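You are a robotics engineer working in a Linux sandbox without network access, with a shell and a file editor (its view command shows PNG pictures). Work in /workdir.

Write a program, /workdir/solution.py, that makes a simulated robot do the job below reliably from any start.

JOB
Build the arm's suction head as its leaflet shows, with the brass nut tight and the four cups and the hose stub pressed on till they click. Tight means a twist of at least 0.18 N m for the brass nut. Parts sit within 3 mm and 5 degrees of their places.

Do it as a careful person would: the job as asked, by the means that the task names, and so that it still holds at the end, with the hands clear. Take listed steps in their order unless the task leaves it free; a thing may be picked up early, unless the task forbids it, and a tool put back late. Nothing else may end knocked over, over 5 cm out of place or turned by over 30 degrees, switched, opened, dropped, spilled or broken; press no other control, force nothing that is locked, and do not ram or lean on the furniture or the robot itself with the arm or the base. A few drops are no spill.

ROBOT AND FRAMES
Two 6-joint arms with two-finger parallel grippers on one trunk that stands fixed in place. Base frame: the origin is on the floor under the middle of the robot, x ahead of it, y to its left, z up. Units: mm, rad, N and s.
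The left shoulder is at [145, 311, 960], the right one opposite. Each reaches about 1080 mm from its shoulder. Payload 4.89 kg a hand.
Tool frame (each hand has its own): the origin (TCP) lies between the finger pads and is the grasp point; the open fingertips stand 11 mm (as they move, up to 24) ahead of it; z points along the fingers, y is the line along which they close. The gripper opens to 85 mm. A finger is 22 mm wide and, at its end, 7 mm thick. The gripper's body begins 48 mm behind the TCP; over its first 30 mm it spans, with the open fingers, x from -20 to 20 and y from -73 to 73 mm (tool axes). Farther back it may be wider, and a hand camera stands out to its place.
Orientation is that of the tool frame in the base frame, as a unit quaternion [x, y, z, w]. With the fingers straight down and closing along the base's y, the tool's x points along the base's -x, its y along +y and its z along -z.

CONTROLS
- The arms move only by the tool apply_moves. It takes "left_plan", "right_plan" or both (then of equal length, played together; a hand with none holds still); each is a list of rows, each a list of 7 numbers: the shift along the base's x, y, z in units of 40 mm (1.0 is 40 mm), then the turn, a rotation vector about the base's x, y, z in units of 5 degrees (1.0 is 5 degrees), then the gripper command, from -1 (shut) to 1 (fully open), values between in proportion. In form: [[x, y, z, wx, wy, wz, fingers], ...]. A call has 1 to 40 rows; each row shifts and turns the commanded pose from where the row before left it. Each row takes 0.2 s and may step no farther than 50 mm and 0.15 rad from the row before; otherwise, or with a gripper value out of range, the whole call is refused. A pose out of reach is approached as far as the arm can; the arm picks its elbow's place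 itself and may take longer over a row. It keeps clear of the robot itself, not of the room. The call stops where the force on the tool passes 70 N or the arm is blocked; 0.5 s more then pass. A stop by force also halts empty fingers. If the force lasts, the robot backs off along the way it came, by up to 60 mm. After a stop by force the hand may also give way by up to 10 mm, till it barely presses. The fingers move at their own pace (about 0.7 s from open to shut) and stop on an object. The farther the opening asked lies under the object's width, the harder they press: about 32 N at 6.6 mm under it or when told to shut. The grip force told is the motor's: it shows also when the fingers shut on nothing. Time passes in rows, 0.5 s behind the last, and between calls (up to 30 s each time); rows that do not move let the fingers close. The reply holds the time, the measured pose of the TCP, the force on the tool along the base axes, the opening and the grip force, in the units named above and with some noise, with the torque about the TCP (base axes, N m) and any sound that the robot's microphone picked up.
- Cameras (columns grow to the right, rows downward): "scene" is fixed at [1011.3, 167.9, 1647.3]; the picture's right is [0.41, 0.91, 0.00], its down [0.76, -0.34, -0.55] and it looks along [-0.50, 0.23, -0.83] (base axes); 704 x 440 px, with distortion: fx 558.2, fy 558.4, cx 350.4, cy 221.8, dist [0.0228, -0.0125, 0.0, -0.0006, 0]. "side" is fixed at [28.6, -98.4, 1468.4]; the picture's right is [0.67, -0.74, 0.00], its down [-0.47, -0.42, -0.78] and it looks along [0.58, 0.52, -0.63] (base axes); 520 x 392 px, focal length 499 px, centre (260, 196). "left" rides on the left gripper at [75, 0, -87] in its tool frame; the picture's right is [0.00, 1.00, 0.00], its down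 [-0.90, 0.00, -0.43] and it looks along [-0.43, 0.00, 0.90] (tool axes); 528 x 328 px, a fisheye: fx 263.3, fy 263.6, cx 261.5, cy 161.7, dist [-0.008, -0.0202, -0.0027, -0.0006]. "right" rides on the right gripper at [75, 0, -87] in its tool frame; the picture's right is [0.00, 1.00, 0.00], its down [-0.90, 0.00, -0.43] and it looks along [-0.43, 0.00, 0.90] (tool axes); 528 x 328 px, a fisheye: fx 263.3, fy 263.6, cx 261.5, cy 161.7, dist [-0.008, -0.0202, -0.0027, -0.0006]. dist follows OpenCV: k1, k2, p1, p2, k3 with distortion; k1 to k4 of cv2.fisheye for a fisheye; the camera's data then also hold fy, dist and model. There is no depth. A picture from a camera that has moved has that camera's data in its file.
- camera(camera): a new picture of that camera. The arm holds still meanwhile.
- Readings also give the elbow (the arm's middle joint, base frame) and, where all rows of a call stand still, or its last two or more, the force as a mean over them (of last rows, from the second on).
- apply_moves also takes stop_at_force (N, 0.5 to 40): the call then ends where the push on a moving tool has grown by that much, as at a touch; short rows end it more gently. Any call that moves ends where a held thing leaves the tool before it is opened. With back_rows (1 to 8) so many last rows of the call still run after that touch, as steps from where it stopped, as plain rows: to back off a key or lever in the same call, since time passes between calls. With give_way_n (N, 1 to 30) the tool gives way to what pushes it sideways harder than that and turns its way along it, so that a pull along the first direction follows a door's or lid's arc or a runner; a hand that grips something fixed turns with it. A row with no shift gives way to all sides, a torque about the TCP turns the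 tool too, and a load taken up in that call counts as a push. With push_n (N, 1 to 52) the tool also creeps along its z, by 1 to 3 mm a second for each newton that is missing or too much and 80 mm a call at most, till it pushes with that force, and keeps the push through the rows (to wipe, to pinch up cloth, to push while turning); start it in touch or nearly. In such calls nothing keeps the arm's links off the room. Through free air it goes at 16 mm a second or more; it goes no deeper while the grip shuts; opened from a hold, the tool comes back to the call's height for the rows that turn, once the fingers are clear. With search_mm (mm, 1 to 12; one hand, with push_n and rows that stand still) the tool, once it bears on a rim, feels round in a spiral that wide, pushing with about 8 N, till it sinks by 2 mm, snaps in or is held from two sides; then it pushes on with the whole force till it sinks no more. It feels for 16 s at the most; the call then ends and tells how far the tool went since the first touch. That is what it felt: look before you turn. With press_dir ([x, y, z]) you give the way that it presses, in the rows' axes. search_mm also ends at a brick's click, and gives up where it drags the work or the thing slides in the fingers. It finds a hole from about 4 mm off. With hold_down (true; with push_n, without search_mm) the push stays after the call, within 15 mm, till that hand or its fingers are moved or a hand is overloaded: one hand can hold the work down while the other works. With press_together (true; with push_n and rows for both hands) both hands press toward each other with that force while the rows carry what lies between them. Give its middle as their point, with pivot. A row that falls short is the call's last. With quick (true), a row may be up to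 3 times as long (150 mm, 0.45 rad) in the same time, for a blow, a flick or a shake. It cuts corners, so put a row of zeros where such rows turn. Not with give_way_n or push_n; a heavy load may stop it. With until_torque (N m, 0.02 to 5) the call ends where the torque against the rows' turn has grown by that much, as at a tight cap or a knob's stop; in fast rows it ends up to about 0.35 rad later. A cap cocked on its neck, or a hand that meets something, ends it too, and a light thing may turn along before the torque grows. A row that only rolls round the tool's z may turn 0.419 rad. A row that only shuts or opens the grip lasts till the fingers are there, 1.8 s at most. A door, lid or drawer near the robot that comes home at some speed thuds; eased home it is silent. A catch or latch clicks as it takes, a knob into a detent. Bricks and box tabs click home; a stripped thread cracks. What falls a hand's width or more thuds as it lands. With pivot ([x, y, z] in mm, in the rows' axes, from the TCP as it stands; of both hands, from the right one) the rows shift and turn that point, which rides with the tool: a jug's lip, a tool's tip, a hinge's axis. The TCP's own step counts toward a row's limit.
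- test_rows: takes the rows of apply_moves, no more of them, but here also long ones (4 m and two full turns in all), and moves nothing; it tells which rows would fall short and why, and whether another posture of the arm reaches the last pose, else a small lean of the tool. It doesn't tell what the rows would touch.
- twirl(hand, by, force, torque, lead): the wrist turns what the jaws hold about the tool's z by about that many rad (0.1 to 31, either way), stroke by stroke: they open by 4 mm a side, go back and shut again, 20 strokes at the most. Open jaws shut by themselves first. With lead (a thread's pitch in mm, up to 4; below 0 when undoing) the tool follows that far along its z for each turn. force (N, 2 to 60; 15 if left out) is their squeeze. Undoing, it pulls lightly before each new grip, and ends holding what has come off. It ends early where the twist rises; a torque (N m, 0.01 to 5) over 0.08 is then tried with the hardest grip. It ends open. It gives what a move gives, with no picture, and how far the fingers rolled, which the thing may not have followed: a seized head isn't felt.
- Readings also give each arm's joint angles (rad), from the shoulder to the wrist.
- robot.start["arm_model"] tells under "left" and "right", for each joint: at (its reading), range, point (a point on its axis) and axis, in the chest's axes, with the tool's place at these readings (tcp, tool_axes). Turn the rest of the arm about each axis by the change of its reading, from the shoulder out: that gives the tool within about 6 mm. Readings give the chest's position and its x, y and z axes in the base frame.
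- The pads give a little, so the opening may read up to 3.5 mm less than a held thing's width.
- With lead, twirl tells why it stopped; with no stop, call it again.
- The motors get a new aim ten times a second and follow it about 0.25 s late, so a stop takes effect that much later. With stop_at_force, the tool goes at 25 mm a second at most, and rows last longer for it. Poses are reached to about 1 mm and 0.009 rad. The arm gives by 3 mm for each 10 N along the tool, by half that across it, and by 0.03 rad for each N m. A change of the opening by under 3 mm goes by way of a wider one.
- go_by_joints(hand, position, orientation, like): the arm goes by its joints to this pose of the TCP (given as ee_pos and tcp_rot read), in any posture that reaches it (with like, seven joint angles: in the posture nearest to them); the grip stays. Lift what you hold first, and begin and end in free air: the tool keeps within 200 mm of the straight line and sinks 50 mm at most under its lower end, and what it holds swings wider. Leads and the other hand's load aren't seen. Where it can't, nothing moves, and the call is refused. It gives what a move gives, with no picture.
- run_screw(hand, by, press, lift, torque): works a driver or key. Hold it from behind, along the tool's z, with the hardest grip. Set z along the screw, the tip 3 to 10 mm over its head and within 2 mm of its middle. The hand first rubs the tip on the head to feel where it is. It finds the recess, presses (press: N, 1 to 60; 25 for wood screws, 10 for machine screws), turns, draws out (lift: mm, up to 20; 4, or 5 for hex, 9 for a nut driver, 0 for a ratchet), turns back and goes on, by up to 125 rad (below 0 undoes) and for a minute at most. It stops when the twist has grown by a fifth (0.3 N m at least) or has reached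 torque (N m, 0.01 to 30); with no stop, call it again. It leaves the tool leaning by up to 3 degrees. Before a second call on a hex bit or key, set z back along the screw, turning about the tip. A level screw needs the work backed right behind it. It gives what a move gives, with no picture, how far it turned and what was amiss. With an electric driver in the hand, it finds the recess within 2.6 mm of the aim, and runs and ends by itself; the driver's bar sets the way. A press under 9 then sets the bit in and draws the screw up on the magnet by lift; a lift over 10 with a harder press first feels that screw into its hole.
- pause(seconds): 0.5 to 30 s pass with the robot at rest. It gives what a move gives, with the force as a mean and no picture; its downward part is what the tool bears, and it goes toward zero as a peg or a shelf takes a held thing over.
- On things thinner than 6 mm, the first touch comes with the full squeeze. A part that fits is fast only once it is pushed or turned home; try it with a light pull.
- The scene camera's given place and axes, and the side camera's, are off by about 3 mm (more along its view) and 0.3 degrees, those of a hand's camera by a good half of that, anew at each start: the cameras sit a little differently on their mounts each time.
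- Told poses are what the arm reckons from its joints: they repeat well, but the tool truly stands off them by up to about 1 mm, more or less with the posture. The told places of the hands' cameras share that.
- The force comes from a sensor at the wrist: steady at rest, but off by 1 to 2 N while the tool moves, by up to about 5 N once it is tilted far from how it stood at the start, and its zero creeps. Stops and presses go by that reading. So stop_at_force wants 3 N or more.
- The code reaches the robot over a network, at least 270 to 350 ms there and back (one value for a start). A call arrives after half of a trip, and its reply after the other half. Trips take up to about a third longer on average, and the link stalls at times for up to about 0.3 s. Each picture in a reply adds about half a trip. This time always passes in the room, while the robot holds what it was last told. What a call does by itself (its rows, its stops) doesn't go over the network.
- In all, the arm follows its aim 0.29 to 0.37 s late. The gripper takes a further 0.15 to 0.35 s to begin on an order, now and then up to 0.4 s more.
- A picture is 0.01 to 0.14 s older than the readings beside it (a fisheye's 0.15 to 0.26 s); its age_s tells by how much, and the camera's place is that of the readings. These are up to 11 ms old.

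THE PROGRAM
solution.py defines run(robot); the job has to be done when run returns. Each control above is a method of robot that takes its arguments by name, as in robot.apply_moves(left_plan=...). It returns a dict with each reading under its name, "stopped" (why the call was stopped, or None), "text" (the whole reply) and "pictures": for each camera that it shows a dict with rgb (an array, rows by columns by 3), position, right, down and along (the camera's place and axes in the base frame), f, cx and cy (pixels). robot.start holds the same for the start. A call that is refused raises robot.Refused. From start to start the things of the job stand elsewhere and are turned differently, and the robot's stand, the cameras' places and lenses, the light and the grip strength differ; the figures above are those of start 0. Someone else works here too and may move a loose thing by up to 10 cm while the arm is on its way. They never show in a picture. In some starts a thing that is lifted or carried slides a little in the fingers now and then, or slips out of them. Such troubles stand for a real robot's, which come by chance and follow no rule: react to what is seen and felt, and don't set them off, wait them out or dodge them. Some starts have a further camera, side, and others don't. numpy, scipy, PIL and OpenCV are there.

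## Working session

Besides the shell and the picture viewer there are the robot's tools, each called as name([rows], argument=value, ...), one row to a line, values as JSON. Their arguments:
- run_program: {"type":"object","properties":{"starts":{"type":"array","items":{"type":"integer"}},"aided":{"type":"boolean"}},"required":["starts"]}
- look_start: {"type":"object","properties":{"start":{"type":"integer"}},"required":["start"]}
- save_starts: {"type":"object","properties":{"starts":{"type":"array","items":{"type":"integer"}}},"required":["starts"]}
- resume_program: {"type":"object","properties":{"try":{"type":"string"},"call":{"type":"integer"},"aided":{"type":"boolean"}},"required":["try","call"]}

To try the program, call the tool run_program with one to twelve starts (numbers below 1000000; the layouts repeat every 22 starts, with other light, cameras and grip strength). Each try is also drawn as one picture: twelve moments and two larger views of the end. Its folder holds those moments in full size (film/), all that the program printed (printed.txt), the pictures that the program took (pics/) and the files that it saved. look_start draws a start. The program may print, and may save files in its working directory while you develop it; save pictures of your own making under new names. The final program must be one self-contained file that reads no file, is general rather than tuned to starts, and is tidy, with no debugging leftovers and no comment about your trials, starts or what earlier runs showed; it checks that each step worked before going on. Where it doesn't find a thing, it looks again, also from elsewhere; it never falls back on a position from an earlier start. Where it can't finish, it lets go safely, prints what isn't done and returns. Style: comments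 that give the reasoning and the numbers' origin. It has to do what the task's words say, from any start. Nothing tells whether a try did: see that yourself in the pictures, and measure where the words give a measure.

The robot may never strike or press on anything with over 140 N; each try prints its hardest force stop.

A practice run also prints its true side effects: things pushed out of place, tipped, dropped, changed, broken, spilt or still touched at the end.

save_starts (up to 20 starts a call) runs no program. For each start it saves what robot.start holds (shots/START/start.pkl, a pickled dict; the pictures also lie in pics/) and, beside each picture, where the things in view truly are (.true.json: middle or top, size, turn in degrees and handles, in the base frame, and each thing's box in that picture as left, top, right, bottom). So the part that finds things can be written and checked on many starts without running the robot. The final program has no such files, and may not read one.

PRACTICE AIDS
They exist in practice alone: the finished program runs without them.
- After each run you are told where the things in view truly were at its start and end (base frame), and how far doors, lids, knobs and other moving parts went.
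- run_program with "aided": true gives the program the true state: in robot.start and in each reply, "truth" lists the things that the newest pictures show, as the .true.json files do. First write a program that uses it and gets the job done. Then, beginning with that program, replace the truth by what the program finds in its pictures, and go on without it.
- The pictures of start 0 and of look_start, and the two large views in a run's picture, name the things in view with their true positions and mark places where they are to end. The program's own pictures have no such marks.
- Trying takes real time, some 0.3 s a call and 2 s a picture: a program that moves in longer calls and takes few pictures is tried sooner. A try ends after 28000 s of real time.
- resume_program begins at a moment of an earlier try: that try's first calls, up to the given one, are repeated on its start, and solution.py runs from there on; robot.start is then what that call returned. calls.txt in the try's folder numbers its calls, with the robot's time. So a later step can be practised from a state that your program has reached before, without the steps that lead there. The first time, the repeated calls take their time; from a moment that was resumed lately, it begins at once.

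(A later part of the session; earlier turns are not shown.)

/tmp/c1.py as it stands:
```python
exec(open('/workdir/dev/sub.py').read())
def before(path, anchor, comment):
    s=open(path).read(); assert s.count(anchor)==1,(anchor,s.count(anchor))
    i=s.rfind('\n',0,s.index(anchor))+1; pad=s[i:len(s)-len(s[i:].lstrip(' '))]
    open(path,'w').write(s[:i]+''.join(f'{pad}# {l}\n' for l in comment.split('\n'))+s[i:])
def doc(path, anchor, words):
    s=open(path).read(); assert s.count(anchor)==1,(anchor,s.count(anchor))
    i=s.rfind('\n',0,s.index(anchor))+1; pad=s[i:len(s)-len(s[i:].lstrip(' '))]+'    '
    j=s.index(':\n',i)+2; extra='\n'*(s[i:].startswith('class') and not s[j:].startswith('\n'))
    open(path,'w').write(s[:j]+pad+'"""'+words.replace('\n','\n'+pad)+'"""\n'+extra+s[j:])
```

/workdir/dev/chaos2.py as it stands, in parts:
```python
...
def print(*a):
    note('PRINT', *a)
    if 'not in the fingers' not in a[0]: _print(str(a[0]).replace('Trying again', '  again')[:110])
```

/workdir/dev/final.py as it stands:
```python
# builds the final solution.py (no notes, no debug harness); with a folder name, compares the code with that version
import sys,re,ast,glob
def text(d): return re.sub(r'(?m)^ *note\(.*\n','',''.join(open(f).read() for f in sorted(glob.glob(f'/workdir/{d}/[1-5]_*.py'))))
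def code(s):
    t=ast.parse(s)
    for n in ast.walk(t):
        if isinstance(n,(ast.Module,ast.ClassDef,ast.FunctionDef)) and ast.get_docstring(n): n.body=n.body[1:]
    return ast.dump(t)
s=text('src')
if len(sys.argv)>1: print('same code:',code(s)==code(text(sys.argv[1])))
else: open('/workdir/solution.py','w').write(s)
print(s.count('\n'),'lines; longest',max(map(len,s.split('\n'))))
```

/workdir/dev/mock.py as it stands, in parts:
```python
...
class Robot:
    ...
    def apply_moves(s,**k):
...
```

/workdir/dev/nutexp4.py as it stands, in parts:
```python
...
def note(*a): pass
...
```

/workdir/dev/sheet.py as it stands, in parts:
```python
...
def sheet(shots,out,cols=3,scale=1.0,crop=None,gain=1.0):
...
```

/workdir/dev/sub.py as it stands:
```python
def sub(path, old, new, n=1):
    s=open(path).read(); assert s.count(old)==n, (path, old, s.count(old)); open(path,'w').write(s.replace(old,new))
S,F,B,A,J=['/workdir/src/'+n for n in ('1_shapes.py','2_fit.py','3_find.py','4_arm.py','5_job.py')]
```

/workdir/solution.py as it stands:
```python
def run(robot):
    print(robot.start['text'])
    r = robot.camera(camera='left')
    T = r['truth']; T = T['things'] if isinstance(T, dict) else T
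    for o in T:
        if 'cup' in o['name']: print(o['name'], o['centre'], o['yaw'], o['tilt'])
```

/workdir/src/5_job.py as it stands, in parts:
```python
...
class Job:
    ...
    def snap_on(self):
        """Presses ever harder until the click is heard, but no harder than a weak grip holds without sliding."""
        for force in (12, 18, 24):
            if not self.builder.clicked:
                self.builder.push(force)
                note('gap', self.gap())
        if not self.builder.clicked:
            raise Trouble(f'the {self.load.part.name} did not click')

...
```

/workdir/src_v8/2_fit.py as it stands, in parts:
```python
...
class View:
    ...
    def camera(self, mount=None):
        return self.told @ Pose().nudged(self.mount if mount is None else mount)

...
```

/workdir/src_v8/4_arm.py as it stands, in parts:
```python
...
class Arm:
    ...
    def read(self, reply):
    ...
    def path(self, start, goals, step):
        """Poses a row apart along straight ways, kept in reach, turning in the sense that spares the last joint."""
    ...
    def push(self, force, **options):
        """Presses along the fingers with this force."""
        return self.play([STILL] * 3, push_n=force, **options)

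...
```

resume_program(try="062_start56", call=260, aided=true)

```text
start 56: the program ran to its end; ended at 551 s after 1 calls; force stops 0; side effects: head cup3 is still touched; picture: runs/063_start56/film.png
truly, at the start (base frame, mm): head body middle [677.0, 556.0, 787.0], turned -96.0 degrees; impeller middle [482.0, 446.0, 754.0], turned 62.0 degrees; pleated filter middle [478.0, 574.0, 752.0], turned -113.0 degrees; seal ring middle [368.0, 427.0, 744.0], turned -128.0 degrees; filter cover middle [568.0, 407.0, 754.0], turned -179.0 degrees; nozzle cross middle [374.0, 614.0, 750.0], turned -101.0 degrees; light ring middle [793.0, 602.0, 745.0], turned 113.0 degrees; brass nut middle [718.0, 395.0, 747.0], turned -60.0 degrees; suction cup middle [770.0, 358.0, 754.0], turned 134.0 degrees; suction cup middle [616.0, 288.0, 754.0], turned -48.0 degrees; suction cup middle [631.0, 431.0, 754.0], turned -115.0 degrees; suction cup middle [542.0, 616.0, 754.0], turned -21.0 degrees; hose stub middle [782.0, 520.0, 764.0], turned 68.0 degrees
truly, at the end (base frame, mm): head body middle [557.0, 519.0, 788.0], turned -82.0 degrees; impeller middle [555.0, 532.0, 765.0], turned 31.0 degrees; pleated filter middle [555.0, 532.0, 791.0], turned -143.0 degrees; seal ring middle [555.0, 532.0, 775.0], turned -157.0 degrees; filter cover middle [555.0, 533.0, 793.0], turned 150.0 degrees; nozzle cross middle [555.0, 533.0, 817.0], turned -172.0 degrees; light ring middle [555.0, 533.0, 820.0], turned 69.0 degrees; brass nut middle [555.0, 533.0, 834.0], turned -68.0 degrees; suction cup middle [770.0, 358.0, 754.0], turned 134.0 degrees; suction cup middle [616.0, 288.0, 754.0], turned -48.0 degrees; suction cup middle [561.0, 490.0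, 831.0], turned 164.0 degrees; suction cup middle [513.0, 527.0, 829.0], turned 40.0 degrees; hose stub middle [563.0, 475.0, 777.0], turned 46.0 degrees; suction head leaflet middle [712.0, 779.0, 873.0], turned 1.0 degrees; red heat sink middle [912.0, 470.0, 748.0], turned 0.0 degrees; purple heat sink middle [912.0, 542.0, 748.0], turned 0.0 degrees
t: 550.8
left_ee_pos: [561.5, 489.6, 849.7]
left_tcp_rot: [0.652, 0.758, 0.0, 0.0]
left_contact_force: [0.5, 0.4, -4.6]
left_ft_torque: [0.04, 0.09, 0.0]
left_width: 20.1
left_finger_force: 40.8
left_joint angles: [-0.407, 0.267, 0.0, 2.093, 2.36, 1.571, -1.826]
left_elbow: [166.0, 458.0, 1370.0]
right_ee_pos: [380.1, -480.3, 1060.7]
right_tcp_rot: [0.301, 0.954, 0.001, 0.003]
right_contact_force: [-0.3, 0.6, -0.4]
right_ft_torque: [-0.08, -0.03, -0.01]
right_width: 0.0
right_finger_force: 32.7
right_joint angles: [-0.613, -0.478, 0.0, 2.14, 1.667, 1.567, -0.003]
right_elbow: [-96.0, -301.9, 1337.0]
left joints allow a turn about the tool's z of: [1.222, -4.887]
chest position: [-0.0, 0.1, 960.1]
chest axes: [[1.0, 0.0, -0.0001], [0.0, 1.0, -0.0001], [0.0001, 0.0001, 1.0]]
heard: snap
stopped in row 3 (left hand): the force on the tool changed by as much as was asked; the commanded pose now lies on the row's line, as far along as the tool got
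suction cup [770.0, 358.0, 754.0] 134.0 0
suction cup [616.0, 288.0, 754.0] -48.0 0
suction cup [561.0, 490.0, 831.0] 164.0 0
suction cup [513.0, 527.0, 829.0] 40.0 1
```

```bash
cd /workdir; cp dev/solution_062.py solution.py; for f in runs/061_start*/log.txt; do echo == $f; awk '/=====/{on=($0~/cup|stub/)} on' $f | grep -E "=====|stop_at_force': 6|push_n|gap|placed" | cut -c1-170 | sed 's/stopped in row.*//' ; done | head -150
```

```text
== runs/061_start42/log.txt
    ===== hose stub
#50 t=106 r n=3 {'stop_at_force': 6.0} p=[400.1, -187.1, 801.0] y=-143 F=[0.5, 0.0, -2.1] T=-0.01 w=19.3 heard: snap 
    gap -0.1
    placed [ 399.71 -186.98  750.11] yaw -165.4 tilt 0.5 share 0.64/96 [0.1 0.1 0.1] True
    placed [ 399.59 -187.06  751.6 ] yaw -165.4 tilt 0.1 share 0.67/95 [-0.   0.1  1.6] True
    ===== suction cup
#240 t=488 r n=3 {'stop_at_force': 6.0} p=[493.8, -192.8, 850.9] y=157 F=[-0.3, -0.2, -3.3] T=0.01 w=20.0 
    gap 3.69
#241 t=489 r n=3 {'push_n': 12} p=[494.2, -192.6, 846.8] y=157 F=[-0.6, -2.4, 8.3] T=0.03 w=20.0 heard: snap
    gap -0.41
    placed [ 493.47 -191.52  814.09] yaw -23.1 tilt 0.2 share 0.89/71 [0.4 0.  0.1] True
    placed [ 493.18 -191.39  815.25] yaw -23.1 tilt 0.4 share 0.82/71 [0.1 0.2 1.3] True
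    ===== suction cup
#257 t=514 r n=3 {'stop_at_force': 6.0} p=[470.3, -134.8, 850.6] y=-113 F=[-0.7, -0.5, -3.7] T=0.01 w=19.6 
    gap 3.45
#258 t=516 r n=3 {'push_n': 12} p=[471.0, -134.5, 847.0] y=-113 F=[-1.1, 1.3, 8.6] T=0.0 w=19.6 heard: snap
    gap -0.15
    placed [ 471.22 -134.25  814.21] yaw -23.1 tilt 0.5 share 0.66/71 [0.5 0.2 0.2] True
    placed [ 471.19 -134.58  815.4 ] yaw -23.2 tilt 0.3 share 0.66/71 [ 0.4 -0.1  1.4] True
    ===== suction cup
#274 t=542 r n=3 {'stop_at_force': 6.0} p=[415.2, -158.3, 851.0] y=157 F=[0.5, -0.6, -3.8] T=0.01 w=19.6 
    gap 3.38
#275 t=544 r n=3 {'push_n': 12} p=[415.0, -158.2, 847.0] y=157 F=[-3.6, -1.6, 13.4] T=0.01 w=19.6 heard: snap
    gap -0.62
    placed [ 414.6  -157.49  814.09] yaw -23.2 tilt 0.3 share 0.77/71 [0.2 0.3 0.1] True
    placed [ 414.26 -157.24  815.36] yaw -23.2 tilt 0.3 share 0.70/71 [-0.1  0.6  1.4] True
    ===== suction cup
#291 t=571 r n=3 {'stop_at_force': 6.0} p=[437.3, -212.6, 851.3] y=-113 F=[0.4, 0.0, -4.1] T=0.01 w=20.0 
    gap 4.25
#292 t=573 r n=3 {'push_n': 12} p=[437.4, -213.1, 847.2] y=-113 F=[-1.5, -4.1, 7.1] T=0.04 w=20.0 heard: snap
    gap 0.15
    placed [ 437.67 -212.98  814.01] yaw -22.8 tilt 0.1 share 0.73/71 [-0.1  0.1  0. ] True
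    placed [ 437.46 -213.38  815.17] yaw -22.8 tilt 0.4 share 0.70/71 [-0.3 -0.3  1.2] True
== runs/061_start46/log.txt
    ===== hose stub
#45 t=108 r n=3 {'stop_at_force': 6.0} p=[819.5, -5.7, 801.1] y=-112 F=[-0.1, -0.6, 1.2] T=0.03 w=18.7 heard: snap 
    gap -0.18
    placed [818.84  -5.85 750.01] yaw 52.7 tilt 0.2 share 0.75/96 [0.1 0.1 0. ] True
    placed [818.76  -6.07 751.33] yaw 52.7 tilt 0.2 share 0.77/94 [-0.  -0.2  1.3] True
    ===== suction cup
#239 t=510 r n=3 {'stop_at_force': 6.0} p=[797.6, -96.4, 850.2] y=107 F=[0.4, -1.0, -2.8] T=0.02 w=19.9 
    gap 3.28
#240 t=512 r n=3 {'push_n': 12} p=[798.2, -96.5, 846.8] y=107 F=[-3.1, -4.7, 11.5] T=0.03 w=19.9 heard: snap
    gap -0.12
    placed [797.73 -96.7  813.95] yaw -72.7 tilt 0.0 share 0.94/70 [-0.  -0.2 -0.1] True
    placed [797.55 -96.39 815.09] yaw -72.7 tilt 0.3 share 0.86/70 [-0.2  0.1  1.1] True
    ===== suction cup
#256 t=538 r n=3 {'stop_at_force': 6.0} p=[827.0, -42.9, 849.9] y=-163 F=[0.6, -0.9, -3.0] T=0.02 w=19.7 
    gap 2.85
#257 t=540 r n=3 {'push_n': 12} p=[827.1, -42.4, 846.3] y=-163 F=[-2.7, -2.4, 12.1] T=0.01 w=19.7 heard: snap
    gap -0.75
    placed [825.82 -42.51 814.04] yaw -72.8 tilt 0.1 share 0.87/71 [ 0.1 -0.   0. ] True
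    placed [825.42 -42.67 815.2 ] yaw -72.8 tilt 0.3 share 0.86/71 [-0.3 -0.2  1.2] True
    ===== suction cup
#273 t=567 r n=3 {'stop_at_force': 6.0} p=[772.9, -14.9, 850.8] y=107 F=[1.0, -0.8, -2.8] T=-0.01 w=19.7 
    gap 3.02
#274 t=568 r n=3 {'push_n': 12} p=[773.0, -14.8, 847.0] y=107 F=[-2.4, -3.2, 11.7] T=0.0 w=19.7 heard: snap
    gap -0.78
    placed [772.12 -14.81 814.04] yaw -72.8 tilt 0.1 share 0.90/70 [0.1 0.2 0. ] True
    placed [772.04 -14.31 815.31] yaw -72.8 tilt 0.3 share 0.89/70 [0.  0.7 1.3] True
    ===== suction cup
#290 t=596 r n=3 {'stop_at_force': 6.0} p=[745.1, -67.6, 850.5] y=-163 F=[1.1, -1.0, -4.0] T=0.02 w=19.9 
    gap 4.04
#291 t=598 r n=3 {'push_n': 12} p=[745.3, -67.7, 846.7] y=-163 F=[-2.5, -2.4, 10.4] T=0.01 w=19.9 heard: snap
    gap 0.24
    placed [743.62 -68.12 814.04] yaw -72.9 tilt 0.1 share 0.76/71 [0. 0. 0.] True
    placed [743.2  -68.25 815.26] yaw -72.9 tilt 0.3 share 0.72/71 [-0.4 -0.1  1.3] True
== runs/061_start48/log.txt
    ===== hose stub
#61 t=239 r n=3 {'stop_at_force': 6.0} p=[744.2, -143.6, 801.1] y=167 F=[0.4, 0.8, 1.3] T=0.0 w=18.5 heard: snap 
    gap 0.13
    placed [ 744.26 -144.21  750.  ] yaw -28.4 tilt 0.3 share 0.81/94 [ 0.1 -0.  -0. ] True
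    placed [ 743.79 -144.12  752.71] yaw -28.4 tilt 0.5 share 0.82/94 [-0.4  0.1  2.7] True
    ===== suction cup
#244 t=622 r n=3 {'stop_at_force': 6.0} p=[733.5, -109.5, 850.4] y=-169 F=[0.1, 0.4, -1.9] T=0.02 w=19.6 
    gap 3.33
#245 t=624 r n=3 {'push_n': 12} p=[733.7, -109.5, 846.6] y=-169 F=[-1.1, 1.5, 8.9] T=0.02 w=19.6 heard: snap
    gap -0.47
    placed [ 733.91 -109.73  813.97] yaw 10.8 tilt 0.1 share 0.81/70 [ 0.1  0.  -0. ] True
    placed [ 733.49 -109.81  815.09] yaw 10.8 tilt 0.4 share 0.80/70 [-0.4 -0.1  1.1] True
    ===== suction cup
#261 t=651 r n=3 {'stop_at_force': 6.0} p=[683.0, -74.2, 850.6] y=-79 F=[0.3, -0.3, -2.6] T=0.04 w=19.6 
    gap 3.5
#262 t=653 r n=3 {'push_n': 12} p=[683.3, -73.8, 847.3] y=-79 F=[-2.2, 1.0, 8.7] T=0.01 w=19.6 heard: snap
    gap 0.2
    placed [683.8  -75.02 814.03] yaw 10.4 tilt 0.2 share 0.72/71 [0.  0.1 0. ] True
    placed [683.88 -75.43 815.19] yaw 10.4 tilt 0.2 share 0.70/71 [ 0.1 -0.3  1.2] True
    ===== suction cup
#278 t=680 r n=3 {'stop_at_force': 6.0} p=[650.1, -124.8, 850.5] y=-170 F=[0.8, 0.2, -3.2] T=0.02 w=20.0 
    gap 3.31
#279 t=682 r n=3 {'push_n': 12} p=[650.1, -124.7, 847.0] y=-170 F=[-2.7, -1.1, 9.1] T=0.05 w=20.0 heard: snap
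    gap -0.19
    placed [ 650.09 -125.5   813.9 ] yaw 10.5 tilt 0.2 share 0.84/70 [-0.2  0.  -0.1] True
    placed [ 649.64 -125.56  815.09] yaw 10.5 tilt 0.4 share 0.81/70 [-0.6 -0.1  1.1] True
    ===== suction cup
#309 t=735 r n=3 {'stop_at_force': 6.0} p=[699.1, -159.6, 850.0] y=101 F=[0.2, 1.0, -3.4] T=0.03 w=19.6 
    gap 3.04
#310 t=737 r n=3 {'push_n': 12} p=[699.7, -160.1, 846.5] y=101 F=[-2.0, -2.5, 16.3] T=0.04 w=19.6 heard: snap
    gap -0.46
    placed [ 700.54 -160.58  813.98] yaw 11.1 tilt 0.1 share 0.96/71 [ 0.  -0.1 -0. ] True
    placed [ 700.43 -160.22  815.12] yaw 11.1 tilt 0.3 share 0.96/70 [-0.1  0.2  1.1] True
== runs/061_start7/log.txt
    ===== hose stub
#31 t=79 l n=3 {'stop_at_force': 6.0} p=[627.5, 418.9, 801.5] y=-153 F=[-0.3, 0.9, 1.8] T=0.01 w=19.4 heard: snap 
    gap 0.13
    placed [627.22 417.88 750.08] yaw -138.2 tilt 0.2 share 0.76/95 [ 0.1 -0.   0.1] True
    placed [627.02 417.75 751.51] yaw -138.2 tilt 0.2 share 0.77/95 [-0.1 -0.2  1.5] True
    ===== suction cup
#236 t=493 l n=3 {'stop_at_force': 6.0} p=[714.3, 471.0, 851.6] y=-163 F=[-0.6, 0.1, -1.5] T=0.02 w=20.1 
    gap 4.66
#237 t=495 l n=3 {'push_n': 12} p=[714.5, 471.3, 847.5] y=-163 F=[-0.2, 1.0, 7.6] T=0.02 w=20.1 heard: snap
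    gap 0.56
    placed [713.71 469.97 814.11] yaw 16.7 tilt 0.1 share 0.86/71 [0.3 0.1 0.1] True
    placed [713.42 469.86 815.29] yaw 16.7 tilt 0.4 share 0.81/70 [0.  0.  1.3] True
    ===== suction cup
#253 t=522 l n=3 {'stop_at_force': 6.0} p=[660.1, 499.5, 850.6] y=-73 F=[-0.8, -0.5, -3.1] T=0.01 w=20.1 
    gap 3.41
#254 t=523 l n=3 {'push_n': 12} p=[660.5, 499.9, 847.0] y=-73 F=[-3.0, 0.1, 9.9] T=-0.01 w=20.1 heard: snap
    gap -0.19
    placed [660.22 498.79 814.1 ] yaw 16.5 tilt 0.2 share 0.66/71 [0.1 0.2 0.1] True
    placed [660.38 498.42 815.29] yaw 16.5 tilt 0.3 share 0.68/71 [ 0.2 -0.1  1.3] True
    ===== suction cup
#270 t=550 l n=3 {'stop_at_force': 6.0} p=[632.4, 446.3, 851.8] y=-163 F=[0.3, -0.3, -2.4] T=0.02 w=20.1 
    gap 3.29
#271 t=552 l n=3 {'push_n': 12} p=[632.2, 446.1, 848.0] y=-163 F=[-2.5, -0.3, 7.8] T=0.0 w=20.1 heard: snap
    gap -0.51
    placed [631.84 445.11 813.97] yaw 16.4 tilt 0.2 share 0.87/70 [-0.1  0.1 -0. ] True
    placed [631.4  444.99 815.2 ] yaw 16.4 tilt 0.3 share 0.87/70 [-0.5 -0.   1.2] True
    ===== suction cup
#287 t=578 l n=3 {'stop_at_force': 6.0} p=[684.1, 416.9, 851.1] y=-73 F=[-0.3, 0.3, -2.5] T=0.0 w=19.8 
    gap 3.17
#288 t=580 l n=3 {'push_n': 12} p=[684.5, 416.9, 847.6] y=-73 F=[-3.4, -0.1, 10.0] T=0.03 w=19.8 heard: snap
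    gap -0.33
    placed [684.32 415.41 814.08] yaw 15.6 tilt 0.5 share 0.73/71 [0.4 0.2 0.1] True
    placed [684.59 415.06 815.25] yaw 15.6 tilt 0.4 share 0.73/71 [ 0.6 -0.1  1.3] True
```

```bash
cd /workdir; grep -h "heard: snap" runs/05[0-9]_start*/log.txt runs/04[0-9]_start*/log.txt runs/06*/log.txt | grep stop_at_force | cut -c1-150 | head -60; echo; grep -h "heard" runs/0[456]*/log.txt | grep -o "heard: [a-z, ]*" | sed 's/ stopped.*//' | sort | uniq -c
```

```text
#41 t=90 r n=3 {'stop_at_force': 6.0} p=[752.0, -57.3, 801.4] y=138 F=[0.8, 0.0, 0.9] T=0.0 w=18.3 heard: snap stopped in row 3 (right hand): the forc
#32 t=72 l n=2 {'stop_at_force': 6.0} p=[612.6, 442.7, 800.6] y=105 F=[0.1, -0.5, -0.6] T=-0.01 w=19.3 heard: snap stopped in row 2 (left hand): the f
#43 t=91 r n=3 {'stop_at_force': 6.0} p=[632.8, -393.8, 800.7] y=80 F=[-0.3, -0.2, 1.1] T=0.03 w=18.9 heard: snap stopped in row 3 (right hand): the f
#29 t=65 l n=3 {'stop_at_force': 6.0} p=[672.5, 511.0, 801.2] y=98 F=[0.1, 0.4, -0.1] T=0.0 w=18.8 heard: snap stopped in row 3 (left hand): the force
#29 t=67 r n=3 {'stop_at_force': 6.0} p=[789.5, -84.6, 800.6] y=135 F=[-1.0, 0.0, 0.8] T=0.04 w=18.8 heard: snap stopped in row 3 (right hand): the fo
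#43 t=90 r n=3 {'stop_at_force': 6.0} p=[829.6, -29.4, 801.4] y=-175 F=[0.9, 0.0, 1.1] T=0.03 w=18.4 heard: snap stopped in row 3 (right hand): the fo
#56 t=125 l n=3 {'stop_at_force': 6.0} p=[695.0, 27.8, 807.9] y=90 F=[0.1, 0.2, -4.0] T=-0.02 w=18.4 heard: snap stopped in row 3 (left hand): the for
#30 t=68 r n=2 {'stop_at_force': 6.0} p=[825.2, -93.5, 801.8] y=124 F=[0.0, -0.3, 1.4] T=-0.01 w=19.1 heard: snap stopped in row 2 (right hand): the f
#42 t=93 l n=3 {'stop_at_force': 6.0} p=[541.0, 473.3, 800.9] y=-153 F=[0.4, -0.2, 0.3] T=-0.01 w=18.8 heard: snap stopped in row 3 (left hand): the f
#36 t=76 r n=3 {'stop_at_force': 6.0} p=[824.3, -93.1, 801.2] y=124 F=[1.1, 0.2, 1.5] T=0.0 w=19.1 heard: snap stopped in row 3 (right hand): the forc
#29 t=63 l n=3 {'stop_at_force': 6.0} p=[609.2, 515.3, 801.9] y=102 F=[-0.6, -0.4, 0.3] T=0.0 w=19.3 heard: snap stopped in row 3 (left hand): the for
#43 t=86 r n=3 {'stop_at_force': 6.0} p=[829.9, -29.2, 801.8] y=-174 F=[0.9, 0.3, 0.8] T=0.01 w=18.4 heard: snap stopped in row 3 (right hand): the fo
#29 t=63 r n=3 {'stop_at_force': 6.0} p=[824.5, -92.9, 808.1] y=124 F=[-0.7, -0.2, -3.2] T=-0.02 w=18.9 heard: snap stopped in row 3 (right hand): the
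#30 t=71 l n=2 {'stop_at_force': 6.0} p=[521.2, 505.4, 801.4] y=107 F=[-0.4, -0.7, 0.9] T=-0.02 w=18.4 heard: snap stopped in row 2 (left hand): the f
#43 t=100 l n=2 {'stop_at_force': 6.0} p=[613.7, 461.3, 801.3] y=120 F=[-0.4, -0.5, 1.4] T=-0.05 w=18.7 heard: snap stopped in row 2 (left hand): the 
#42 t=95 l n=3 {'stop_at_force': 6.0} p=[733.8, 466.1, 801.8] y=107 F=[-1.0, -0.2, 0.3] T=-0.01 w=19.2 heard: snap stopped in row 3 (left hand): the f
#29 t=68 r n=3 {'stop_at_force': 6.0} p=[833.3, -44.5, 801.0] y=-173 F=[0.0, -0.1, 1.1] T=0.01 w=18.4 heard: snap stopped in row 3 (right hand): the f
#44 t=89 r n=2 {'stop_at_force': 6.0} p=[633.2, -329.4, 801.7] y=109 F=[-0.8, 1.0, 1.3] T=-0.01 w=19.2 heard: snap stopped in row 2 (right hand): the 
#39 t=113 l n=3 {'stop_at_force': 6.0} p=[627.6, 418.9, 802.1] y=-153 F=[-0.5, 0.9, 1.2] T=0.04 w=18.6 heard: snap stopped in row 3 (left hand): the f
#29 t=67 r n=3 {'stop_at_force': 6.0} p=[832.2, -44.7, 801.1] y=-173 F=[0.4, 0.7, 2.1] T=0.01 w=18.4 heard: snap stopped in row 3 (right hand): the fo
#123 t=266 r n=2 {'stop_at_force': 6.0} p=[828.8, -114.6, 801.4] y=127 F=[-0.7, -0.3, 1.0] T=-0.02 w=18.8 heard: snap stopped in row 2 (right hand): t
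#75 t=165 r n=3 {'stop_at_force': 6.0} p=[831.8, -45.8, 801.4] y=-173 F=[-0.2, 0.2, 1.3] T=-0.01 w=18.8 heard: snap stopped in row 3 (right hand): the
#39 t=109 l n=3 {'stop_at_force': 6.0} p=[626.9, 419.0, 801.4] y=-153 F=[-0.4, 0.7, 1.6] T=0.05 w=18.6 heard: snap stopped in row 3 (left hand): the f
#37 t=79 l n=2 {'stop_at_force': 6.0} p=[521.7, 504.2, 800.9] y=107 F=[0.0, -0.2, 0.2] T=0.02 w=18.4 heard: snap stopped in row 2 (left hand): the for
#68 t=149 r n=3 {'stop_at_force': 6.0} p=[646.9, -23.5, 800.8] y=90 F=[0.6, -0.1, 1.5] T=0.01 w=18.9 heard: snap stopped in row 3 (right hand): the fo
#41 t=86 r n=3 {'stop_at_force': 6.0} p=[819.6, -5.1, 801.4] y=-142 F=[-0.2, 0.0, 1.3] T=0.0 w=19.2 heard: snap stopped in row 3 (right hand): the for
#29 t=66 r n=3 {'stop_at_force': 6.0} p=[833.5, -45.1, 801.2] y=-173 F=[-0.6, 0.7, 1.4] T=-0.03 w=18.4 heard: snap stopped in row 3 (right hand): the 
#29 t=66 r n=3 {'stop_at_force': 6.0} p=[743.7, -143.5, 801.9] y=137 F=[-0.1, -0.6, 1.1] T=0.04 w=18.3 heard: snap stopped in row 3 (right hand): the 
#58 t=133 l n=3 {'stop_at_force': 6.0} p=[773.9, -8.7, 801.2] y=110 F=[-1.1, 0.0, 1.2] T=0.04 w=18.7 heard: snap stopped in row 3 (left hand): the for
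#42 t=88 r n=3 {'stop_at_force': 6.0} p=[826.2, -119.1, 808.4] y=123 F=[0.0, 0.3, -3.5] T=-0.01 w=18.4 heard: snap stopped in row 3 (right hand): the 
#37 t=92 l n=3 {'stop_at_force': 6.0} p=[627.1, 419.8, 802.0] y=-153 F=[0.2, 0.2, 1.4] T=0.03 w=18.8 heard: snap stopped in row 3 (left hand): the for
#50 t=106 r n=3 {'stop_at_force': 6.0} p=[400.1, -187.1, 801.0] y=-143 F=[0.5, 0.0, -2.1] T=-0.01 w=19.3 heard: snap stopped in row 3 (right hand): th
#45 t=108 r n=3 {'stop_at_force': 6.0} p=[819.5, -5.7, 801.1] y=-112 F=[-0.1, -0.6, 1.2] T=0.03 w=18.7 heard: snap stopped in row 3 (right hand): the 
#61 t=239 r n=3 {'stop_at_force': 6.0} p=[744.2, -143.6, 801.1] y=167 F=[0.4, 0.8, 1.3] T=0.0 w=18.5 heard: snap stopped in row 3 (right hand): the fo
#31 t=79 l n=3 {'stop_at_force': 6.0} p=[627.5, 418.9, 801.5] y=-153 F=[-0.3, 0.9, 1.8] T=0.01 w=19.4 heard: snap stopped in row 3 (left hand): the fo

    180 heard: snap
      8 heard: thud
```

```bash
cd /workdir; cat > solution.py <<'EOF'
def run(robot):
    def show():
        r = robot.camera(camera='left')
        T = r['truth']; T = T['things'] if isinstance(T, dict) else T
        print([(o['name'], o['centre']) for o in T if ('cup' in o['name'] and o['centre'][2] > 800) or 'cross' in o['name']])
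    g = 0 / 42.5 - 1
    for f in (12, 18):
        r = robot.apply_moves(left_plan=[[0, 0, 0, 0, 0, 0, g]] * 3, push_n=f)
        print(f, r['left_ee_pos'], r['left_contact_force'], [l for l in r['text'].split('\n') if 'heard' in l])
        show()
    robot.apply_moves(left_plan=[[0, 0, 0, 0, 0, 0, 28 / 42.5 - 1]] * 2)
    robot.apply_moves(left_plan=[[0, 0, 1, 0, 0, 0, 28 / 42.5 - 1]] * 2)
    show()
EOF
```

```text
(no output)
```

resume_program(try="062_start56", call=260, aided=true)

```text
start 56: the program ran to its end; ended at 559 s after 7 calls; force stops 0; side effects: none; picture: runs/064_start56/film.png
truly, at the start (base frame, mm): head body middle [677.0, 556.0, 787.0], turned -96.0 degrees; impeller middle [482.0, 446.0, 754.0], turned 62.0 degrees; pleated filter middle [478.0, 574.0, 752.0], turned -113.0 degrees; seal ring middle [368.0, 427.0, 744.0], turned -128.0 degrees; filter cover middle [568.0, 407.0, 754.0], turned -179.0 degrees; nozzle cross middle [374.0, 614.0, 750.0], turned -101.0 degrees; light ring middle [793.0, 602.0, 745.0], turned 113.0 degrees; brass nut middle [718.0, 395.0, 747.0], turned -60.0 degrees; suction cup middle [770.0, 358.0, 754.0], turned 134.0 degrees; suction cup middle [616.0, 288.0, 754.0], turned -48.0 degrees; suction cup middle [631.0, 431.0, 754.0], turned -115.0 degrees; suction cup middle [542.0, 616.0, 754.0], turned -21.0 degrees; hose stub middle [782.0, 520.0, 764.0], turned 68.0 degrees
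truly, at the end (base frame, mm): head body middle [557.0, 520.0, 787.0], turned -82.0 degrees; seal ring middle [556.0, 533.0, 774.0], turned -157.0 degrees; filter cover middle [555.0, 533.0, 792.0], turned 151.0 degrees; nozzle cross middle [555.0, 533.0, 816.0], turned -171.0 degrees; light ring middle [556.0, 533.0, 819.0], turned 69.0 degrees; brass nut middle [555.0, 533.0, 833.0], turned -67.0 degrees; suction cup middle [770.0, 358.0, 754.0], turned 134.0 degrees; suction cup middle [616.0, 288.0, 754.0], turned -48.0 degrees; suction cup middle [562.0, 490.0, 828.0], turned 164.0 degrees; suction cup middle [513.0, 526.0, 828.0], turned 40.0 degrees; hose stub middle [563.0, 476.0, 774.0], turned 46.0 degrees; suction head leaflet middle [712.0, 779.0, 873.0], turned 1.0 degrees; red heat sink middle [912.0, 470.0, 748.0], turned 0.0 degrees; purple heat sink middle [912.0, 542.0, 748.0], turned 0.0 degrees; yellow heat sink middle [912.0, 398.0, 748.0], turned 0.0 degrees; blue heat sink middle [912.0, 614.0, 748.0], turned 0.0 degrees
12 [562.1, 489.7, 846.8] [-1.7, -2.3, 16.1] []
[('nozzle cross', [555.0, 533.0, 816.0]), ('suction cup', [562.0, 490.0, 828.0]), ('suction cup', [513.0, 526.0, 828.0])]
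18 [562.2, 489.7, 846.8] [-1.9, -3.0, 18.4] []
[('nozzle cross', [555.0, 533.0, 816.0]), ('suction cup', [562.0, 490.0, 828.0]), ('suction cup', [513.0, 526.0, 828.0])]
[('nozzle cross', [555.0, 533.0, 816.0]), ('suction cup', [562.0, 490.0, 828.0]), ('suction cup', [513.0, 526.0, 828.0])]
```

```bash
cd /workdir; cat > /tmp/e3.py <<'EOF'
exec(open('/tmp/c1.py').read())
sub(J,'''        """Presses ever harder until the click is heard, but no harder than a weak grip holds without sliding."""
        for force in (12, 18, 24):
            if not self.builder.clicked:
                self.builder.push(force)
                note('gap', self.gap())
''','''        """Presses ever harder until the part has clicked and is down, but no harder than a weak grip holds without
        sliding. One that clicked on the way down is pressed too, as the hand draws it back a little when it stops."""
        for force in (12, 18, 24):
            self.builder.push(force)
            note('gap', self.gap())
            # The catch holds a part 3 mm up until it clicks.
            if self.builder.clicked and self.gap() < 1.5:
                break
''')
EOF
python /tmp/e3.py; python dev/final.py; cat runs/062_start58/printed.txt; ls runs/062_start58/pics/*.png | sed 's/.*\///;s/.png//' | tr '\n' ' '; awk '{printf "%s:%s%s ", $1, $2, ($4=="camera"?"c":"")}' runs/062_start58/calls.txt | cut -c2500-; cat dev/sheet.py
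```

```text
1852 lines; longest 122
Trying again: the right arm was stopped in row 10 (right hand): the held thing left the tool; the commanded pose is now the measured one.
Trying again: the suction cup did not come down on bare bench.
The suction head is built.
000_left 000_right 000_scene 000_side 004_scene 007_right 008_scene 010_right 013_right 016_right 018_right 021_right 023_right 026_scene 029_right 032_right 035_right 037_right 041_right 044_right 050_right 052_right 056_right 059_right 061_right 067_right 070_right 072_right 075_right 078_right 080_right 086_right 089_right 091_right 094_right 097_right 099_right 105_right 107_right 109_right 113_right 115_right 117_right 123_right 125_right 127_right 131_right 133_right 135_right 141_right 143_right 145_right 149_right 151_right 153_right 159_right 161_right 163_right 167_right 169_right 171_right 177_right 180_right 182_right 185_right 188_right 193_right 195_right 198_right 201_right 203_right 241_right 245_right 248_right 275_right 277_right 279_right 282_right 284_right 286_right 293_right 295_right 297_right 300_right 302_right 304_right 311_right 313_right 315_right 318_right 320_right 325_right 328_right 331_right 333_right 335_right 341_right 343_right 345_right 349_right 351_right 356_right 358_right 361_right 366_right 369_right 371_right 373_right 375_right 377_right 379_right 382_right 384_right 390_right 392_right 395_right 397_right 402_right 404_right 407_right 409_right 415_right 417_right 420_right 422_right 427_right 429_right 432_right 435_right 439_right 441_right 447_right 449_right 453_right 455_right 457_right 463_right c 257:579.0 258:579.4c 259:581.8 260:583.6 261:583.9c 262:588.4 263:588.8c 264:591.7 265:592.0c 266:593.5 267:595.4 268:597.1 269:599.3 270:601.2 271:601.6c 272:605.2 273:605.5c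 274:607.8 275:608.1c 276:610.6 277:612.6 278:613.1c 279:618.2 280:618.5c 281:621.7 282:623.6 283:625.9 284:627.9 285:628.3c 286:630.4 287:630.8c 288:633.3 289:635.3 290:635.6c 291:640.5 292:640.8c 293:643.8 294:644.1c 295:645.6 296:647.5 297:649.1 298:652.5 299:654.4 300:654.7c 301:658.9 302:659.3c 303:661.4 304:661.8c 305:664.2 306:666.2 307:666.6c 308:671.0 309:671.4c 310:674.6 311:676.3 312:678.5 313:680.6 314:681.0c 315:683.1 316:683.4c 317:685.9 318:687.7 319:688.1c 320:691.2 321:693.2 322:695.1 323:696.7 324:697.1c 325:699.8 326:700.1c 327:704.9 328:705.3c 329:712.9 330:713.3c 331:717.4 332:717.7c 333:720.6 334:721.0c 335:724.0 336:724.4c 337:726.7 338:728.8 339:729.1c 340:732.0 341:732.4c 342:735.6 343:737.5 344:739.7 345:741.4 346:741.8c 347:744.6 348:745.0c 349:747.5 350:749.3 351:749.6c 352:752.1 353:752.5c 354:755.8 355:757.6 356:759.9 357:761.6 358:762.0c 359:765.0 360:765.3c 361:767.7 362:769.6 363:769.9c 364:772.4 365:772.7c 366:776.0 367:777.9 368:780.1 369:781.8 370:782.2c 371:785.2 372:785.5c 373:787.9 374:789.9 375:790.3c 376:792.6 377:793.0c 378:796.3 379:798.1 380:800.4 381:806.2 382:806.6c 383:809.5 384:809.8c 385:812.3 386:814.5 387:814.8c 388:820.9 389:821.3c 390:827.3 391:833.1 392:839.2 393:839.7c 394:845.7 395:846.0c 396:848.9 397:850.7 398:853.0 399:854.6 400:857.0 401:857.3c 402:860.1 403:860.4c 404:862.9 405:864.9 406:865.2c 407:869.1 408:869.5c 409:872.5 410:872.8c 411:874.3 412:876.2 413:877.8 414:880.1 415:882.0 416:882.5c 417:884.5 418:889.4 
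import pickle,cv2,numpy as np,sys
def sheet(shots,out,cols=3,scale=1.0,crop=None,gain=1.0):
    ims=[]
    for d in shots:
        im=d['rgb'][:,:,::-1]
        if crop: im=im[crop[1]:crop[3],crop[0]:crop[2]]
        im=cv2.resize(np.ascontiguousarray(im),None,fx=scale,fy=scale,interpolation=cv2.INTER_CUBIC)
        im=np.clip(im*gain,0,255).astype(np.uint8)
        cv2.putText(im,str(d.get('tag','')),(4,16),0,0.55,(0,255,255),1); ims.append(im)
    while len(ims)%cols: ims.append(ims[0]*0)
    cv2.imwrite(out,np.vstack([np.hstack(ims[i:i+cols]) for i in range(0,len(ims),cols)]))
```

```bash
cd /workdir; python - <<'EOF'
import sys,glob,numpy as np,json
from PIL import Image
sys.path.insert(0,'dev')
from sheet import sheet
fs=sorted(glob.glob('runs/062_start58/pics/*.png'))[4:]
cams=[l.split() for l in open('runs/062_start58/calls.txt') if 'camera' in l]
print(len(fs),len(cams))
S=[dict(rgb=np.array(Image.open(f).convert('RGB')),tag=f'#{c[0]} z{json.load(open(f[:-4]+".json"))["position"][2]:.0f}') for f,c in zip(fs,cams) if 314<=int(c[0])<=402]
print(len(S))
sheet(S,'dev/a.png',cols=6,scale=0.8,crop=(110,40,420,300))
EOF
```

```text
133 133
31
```

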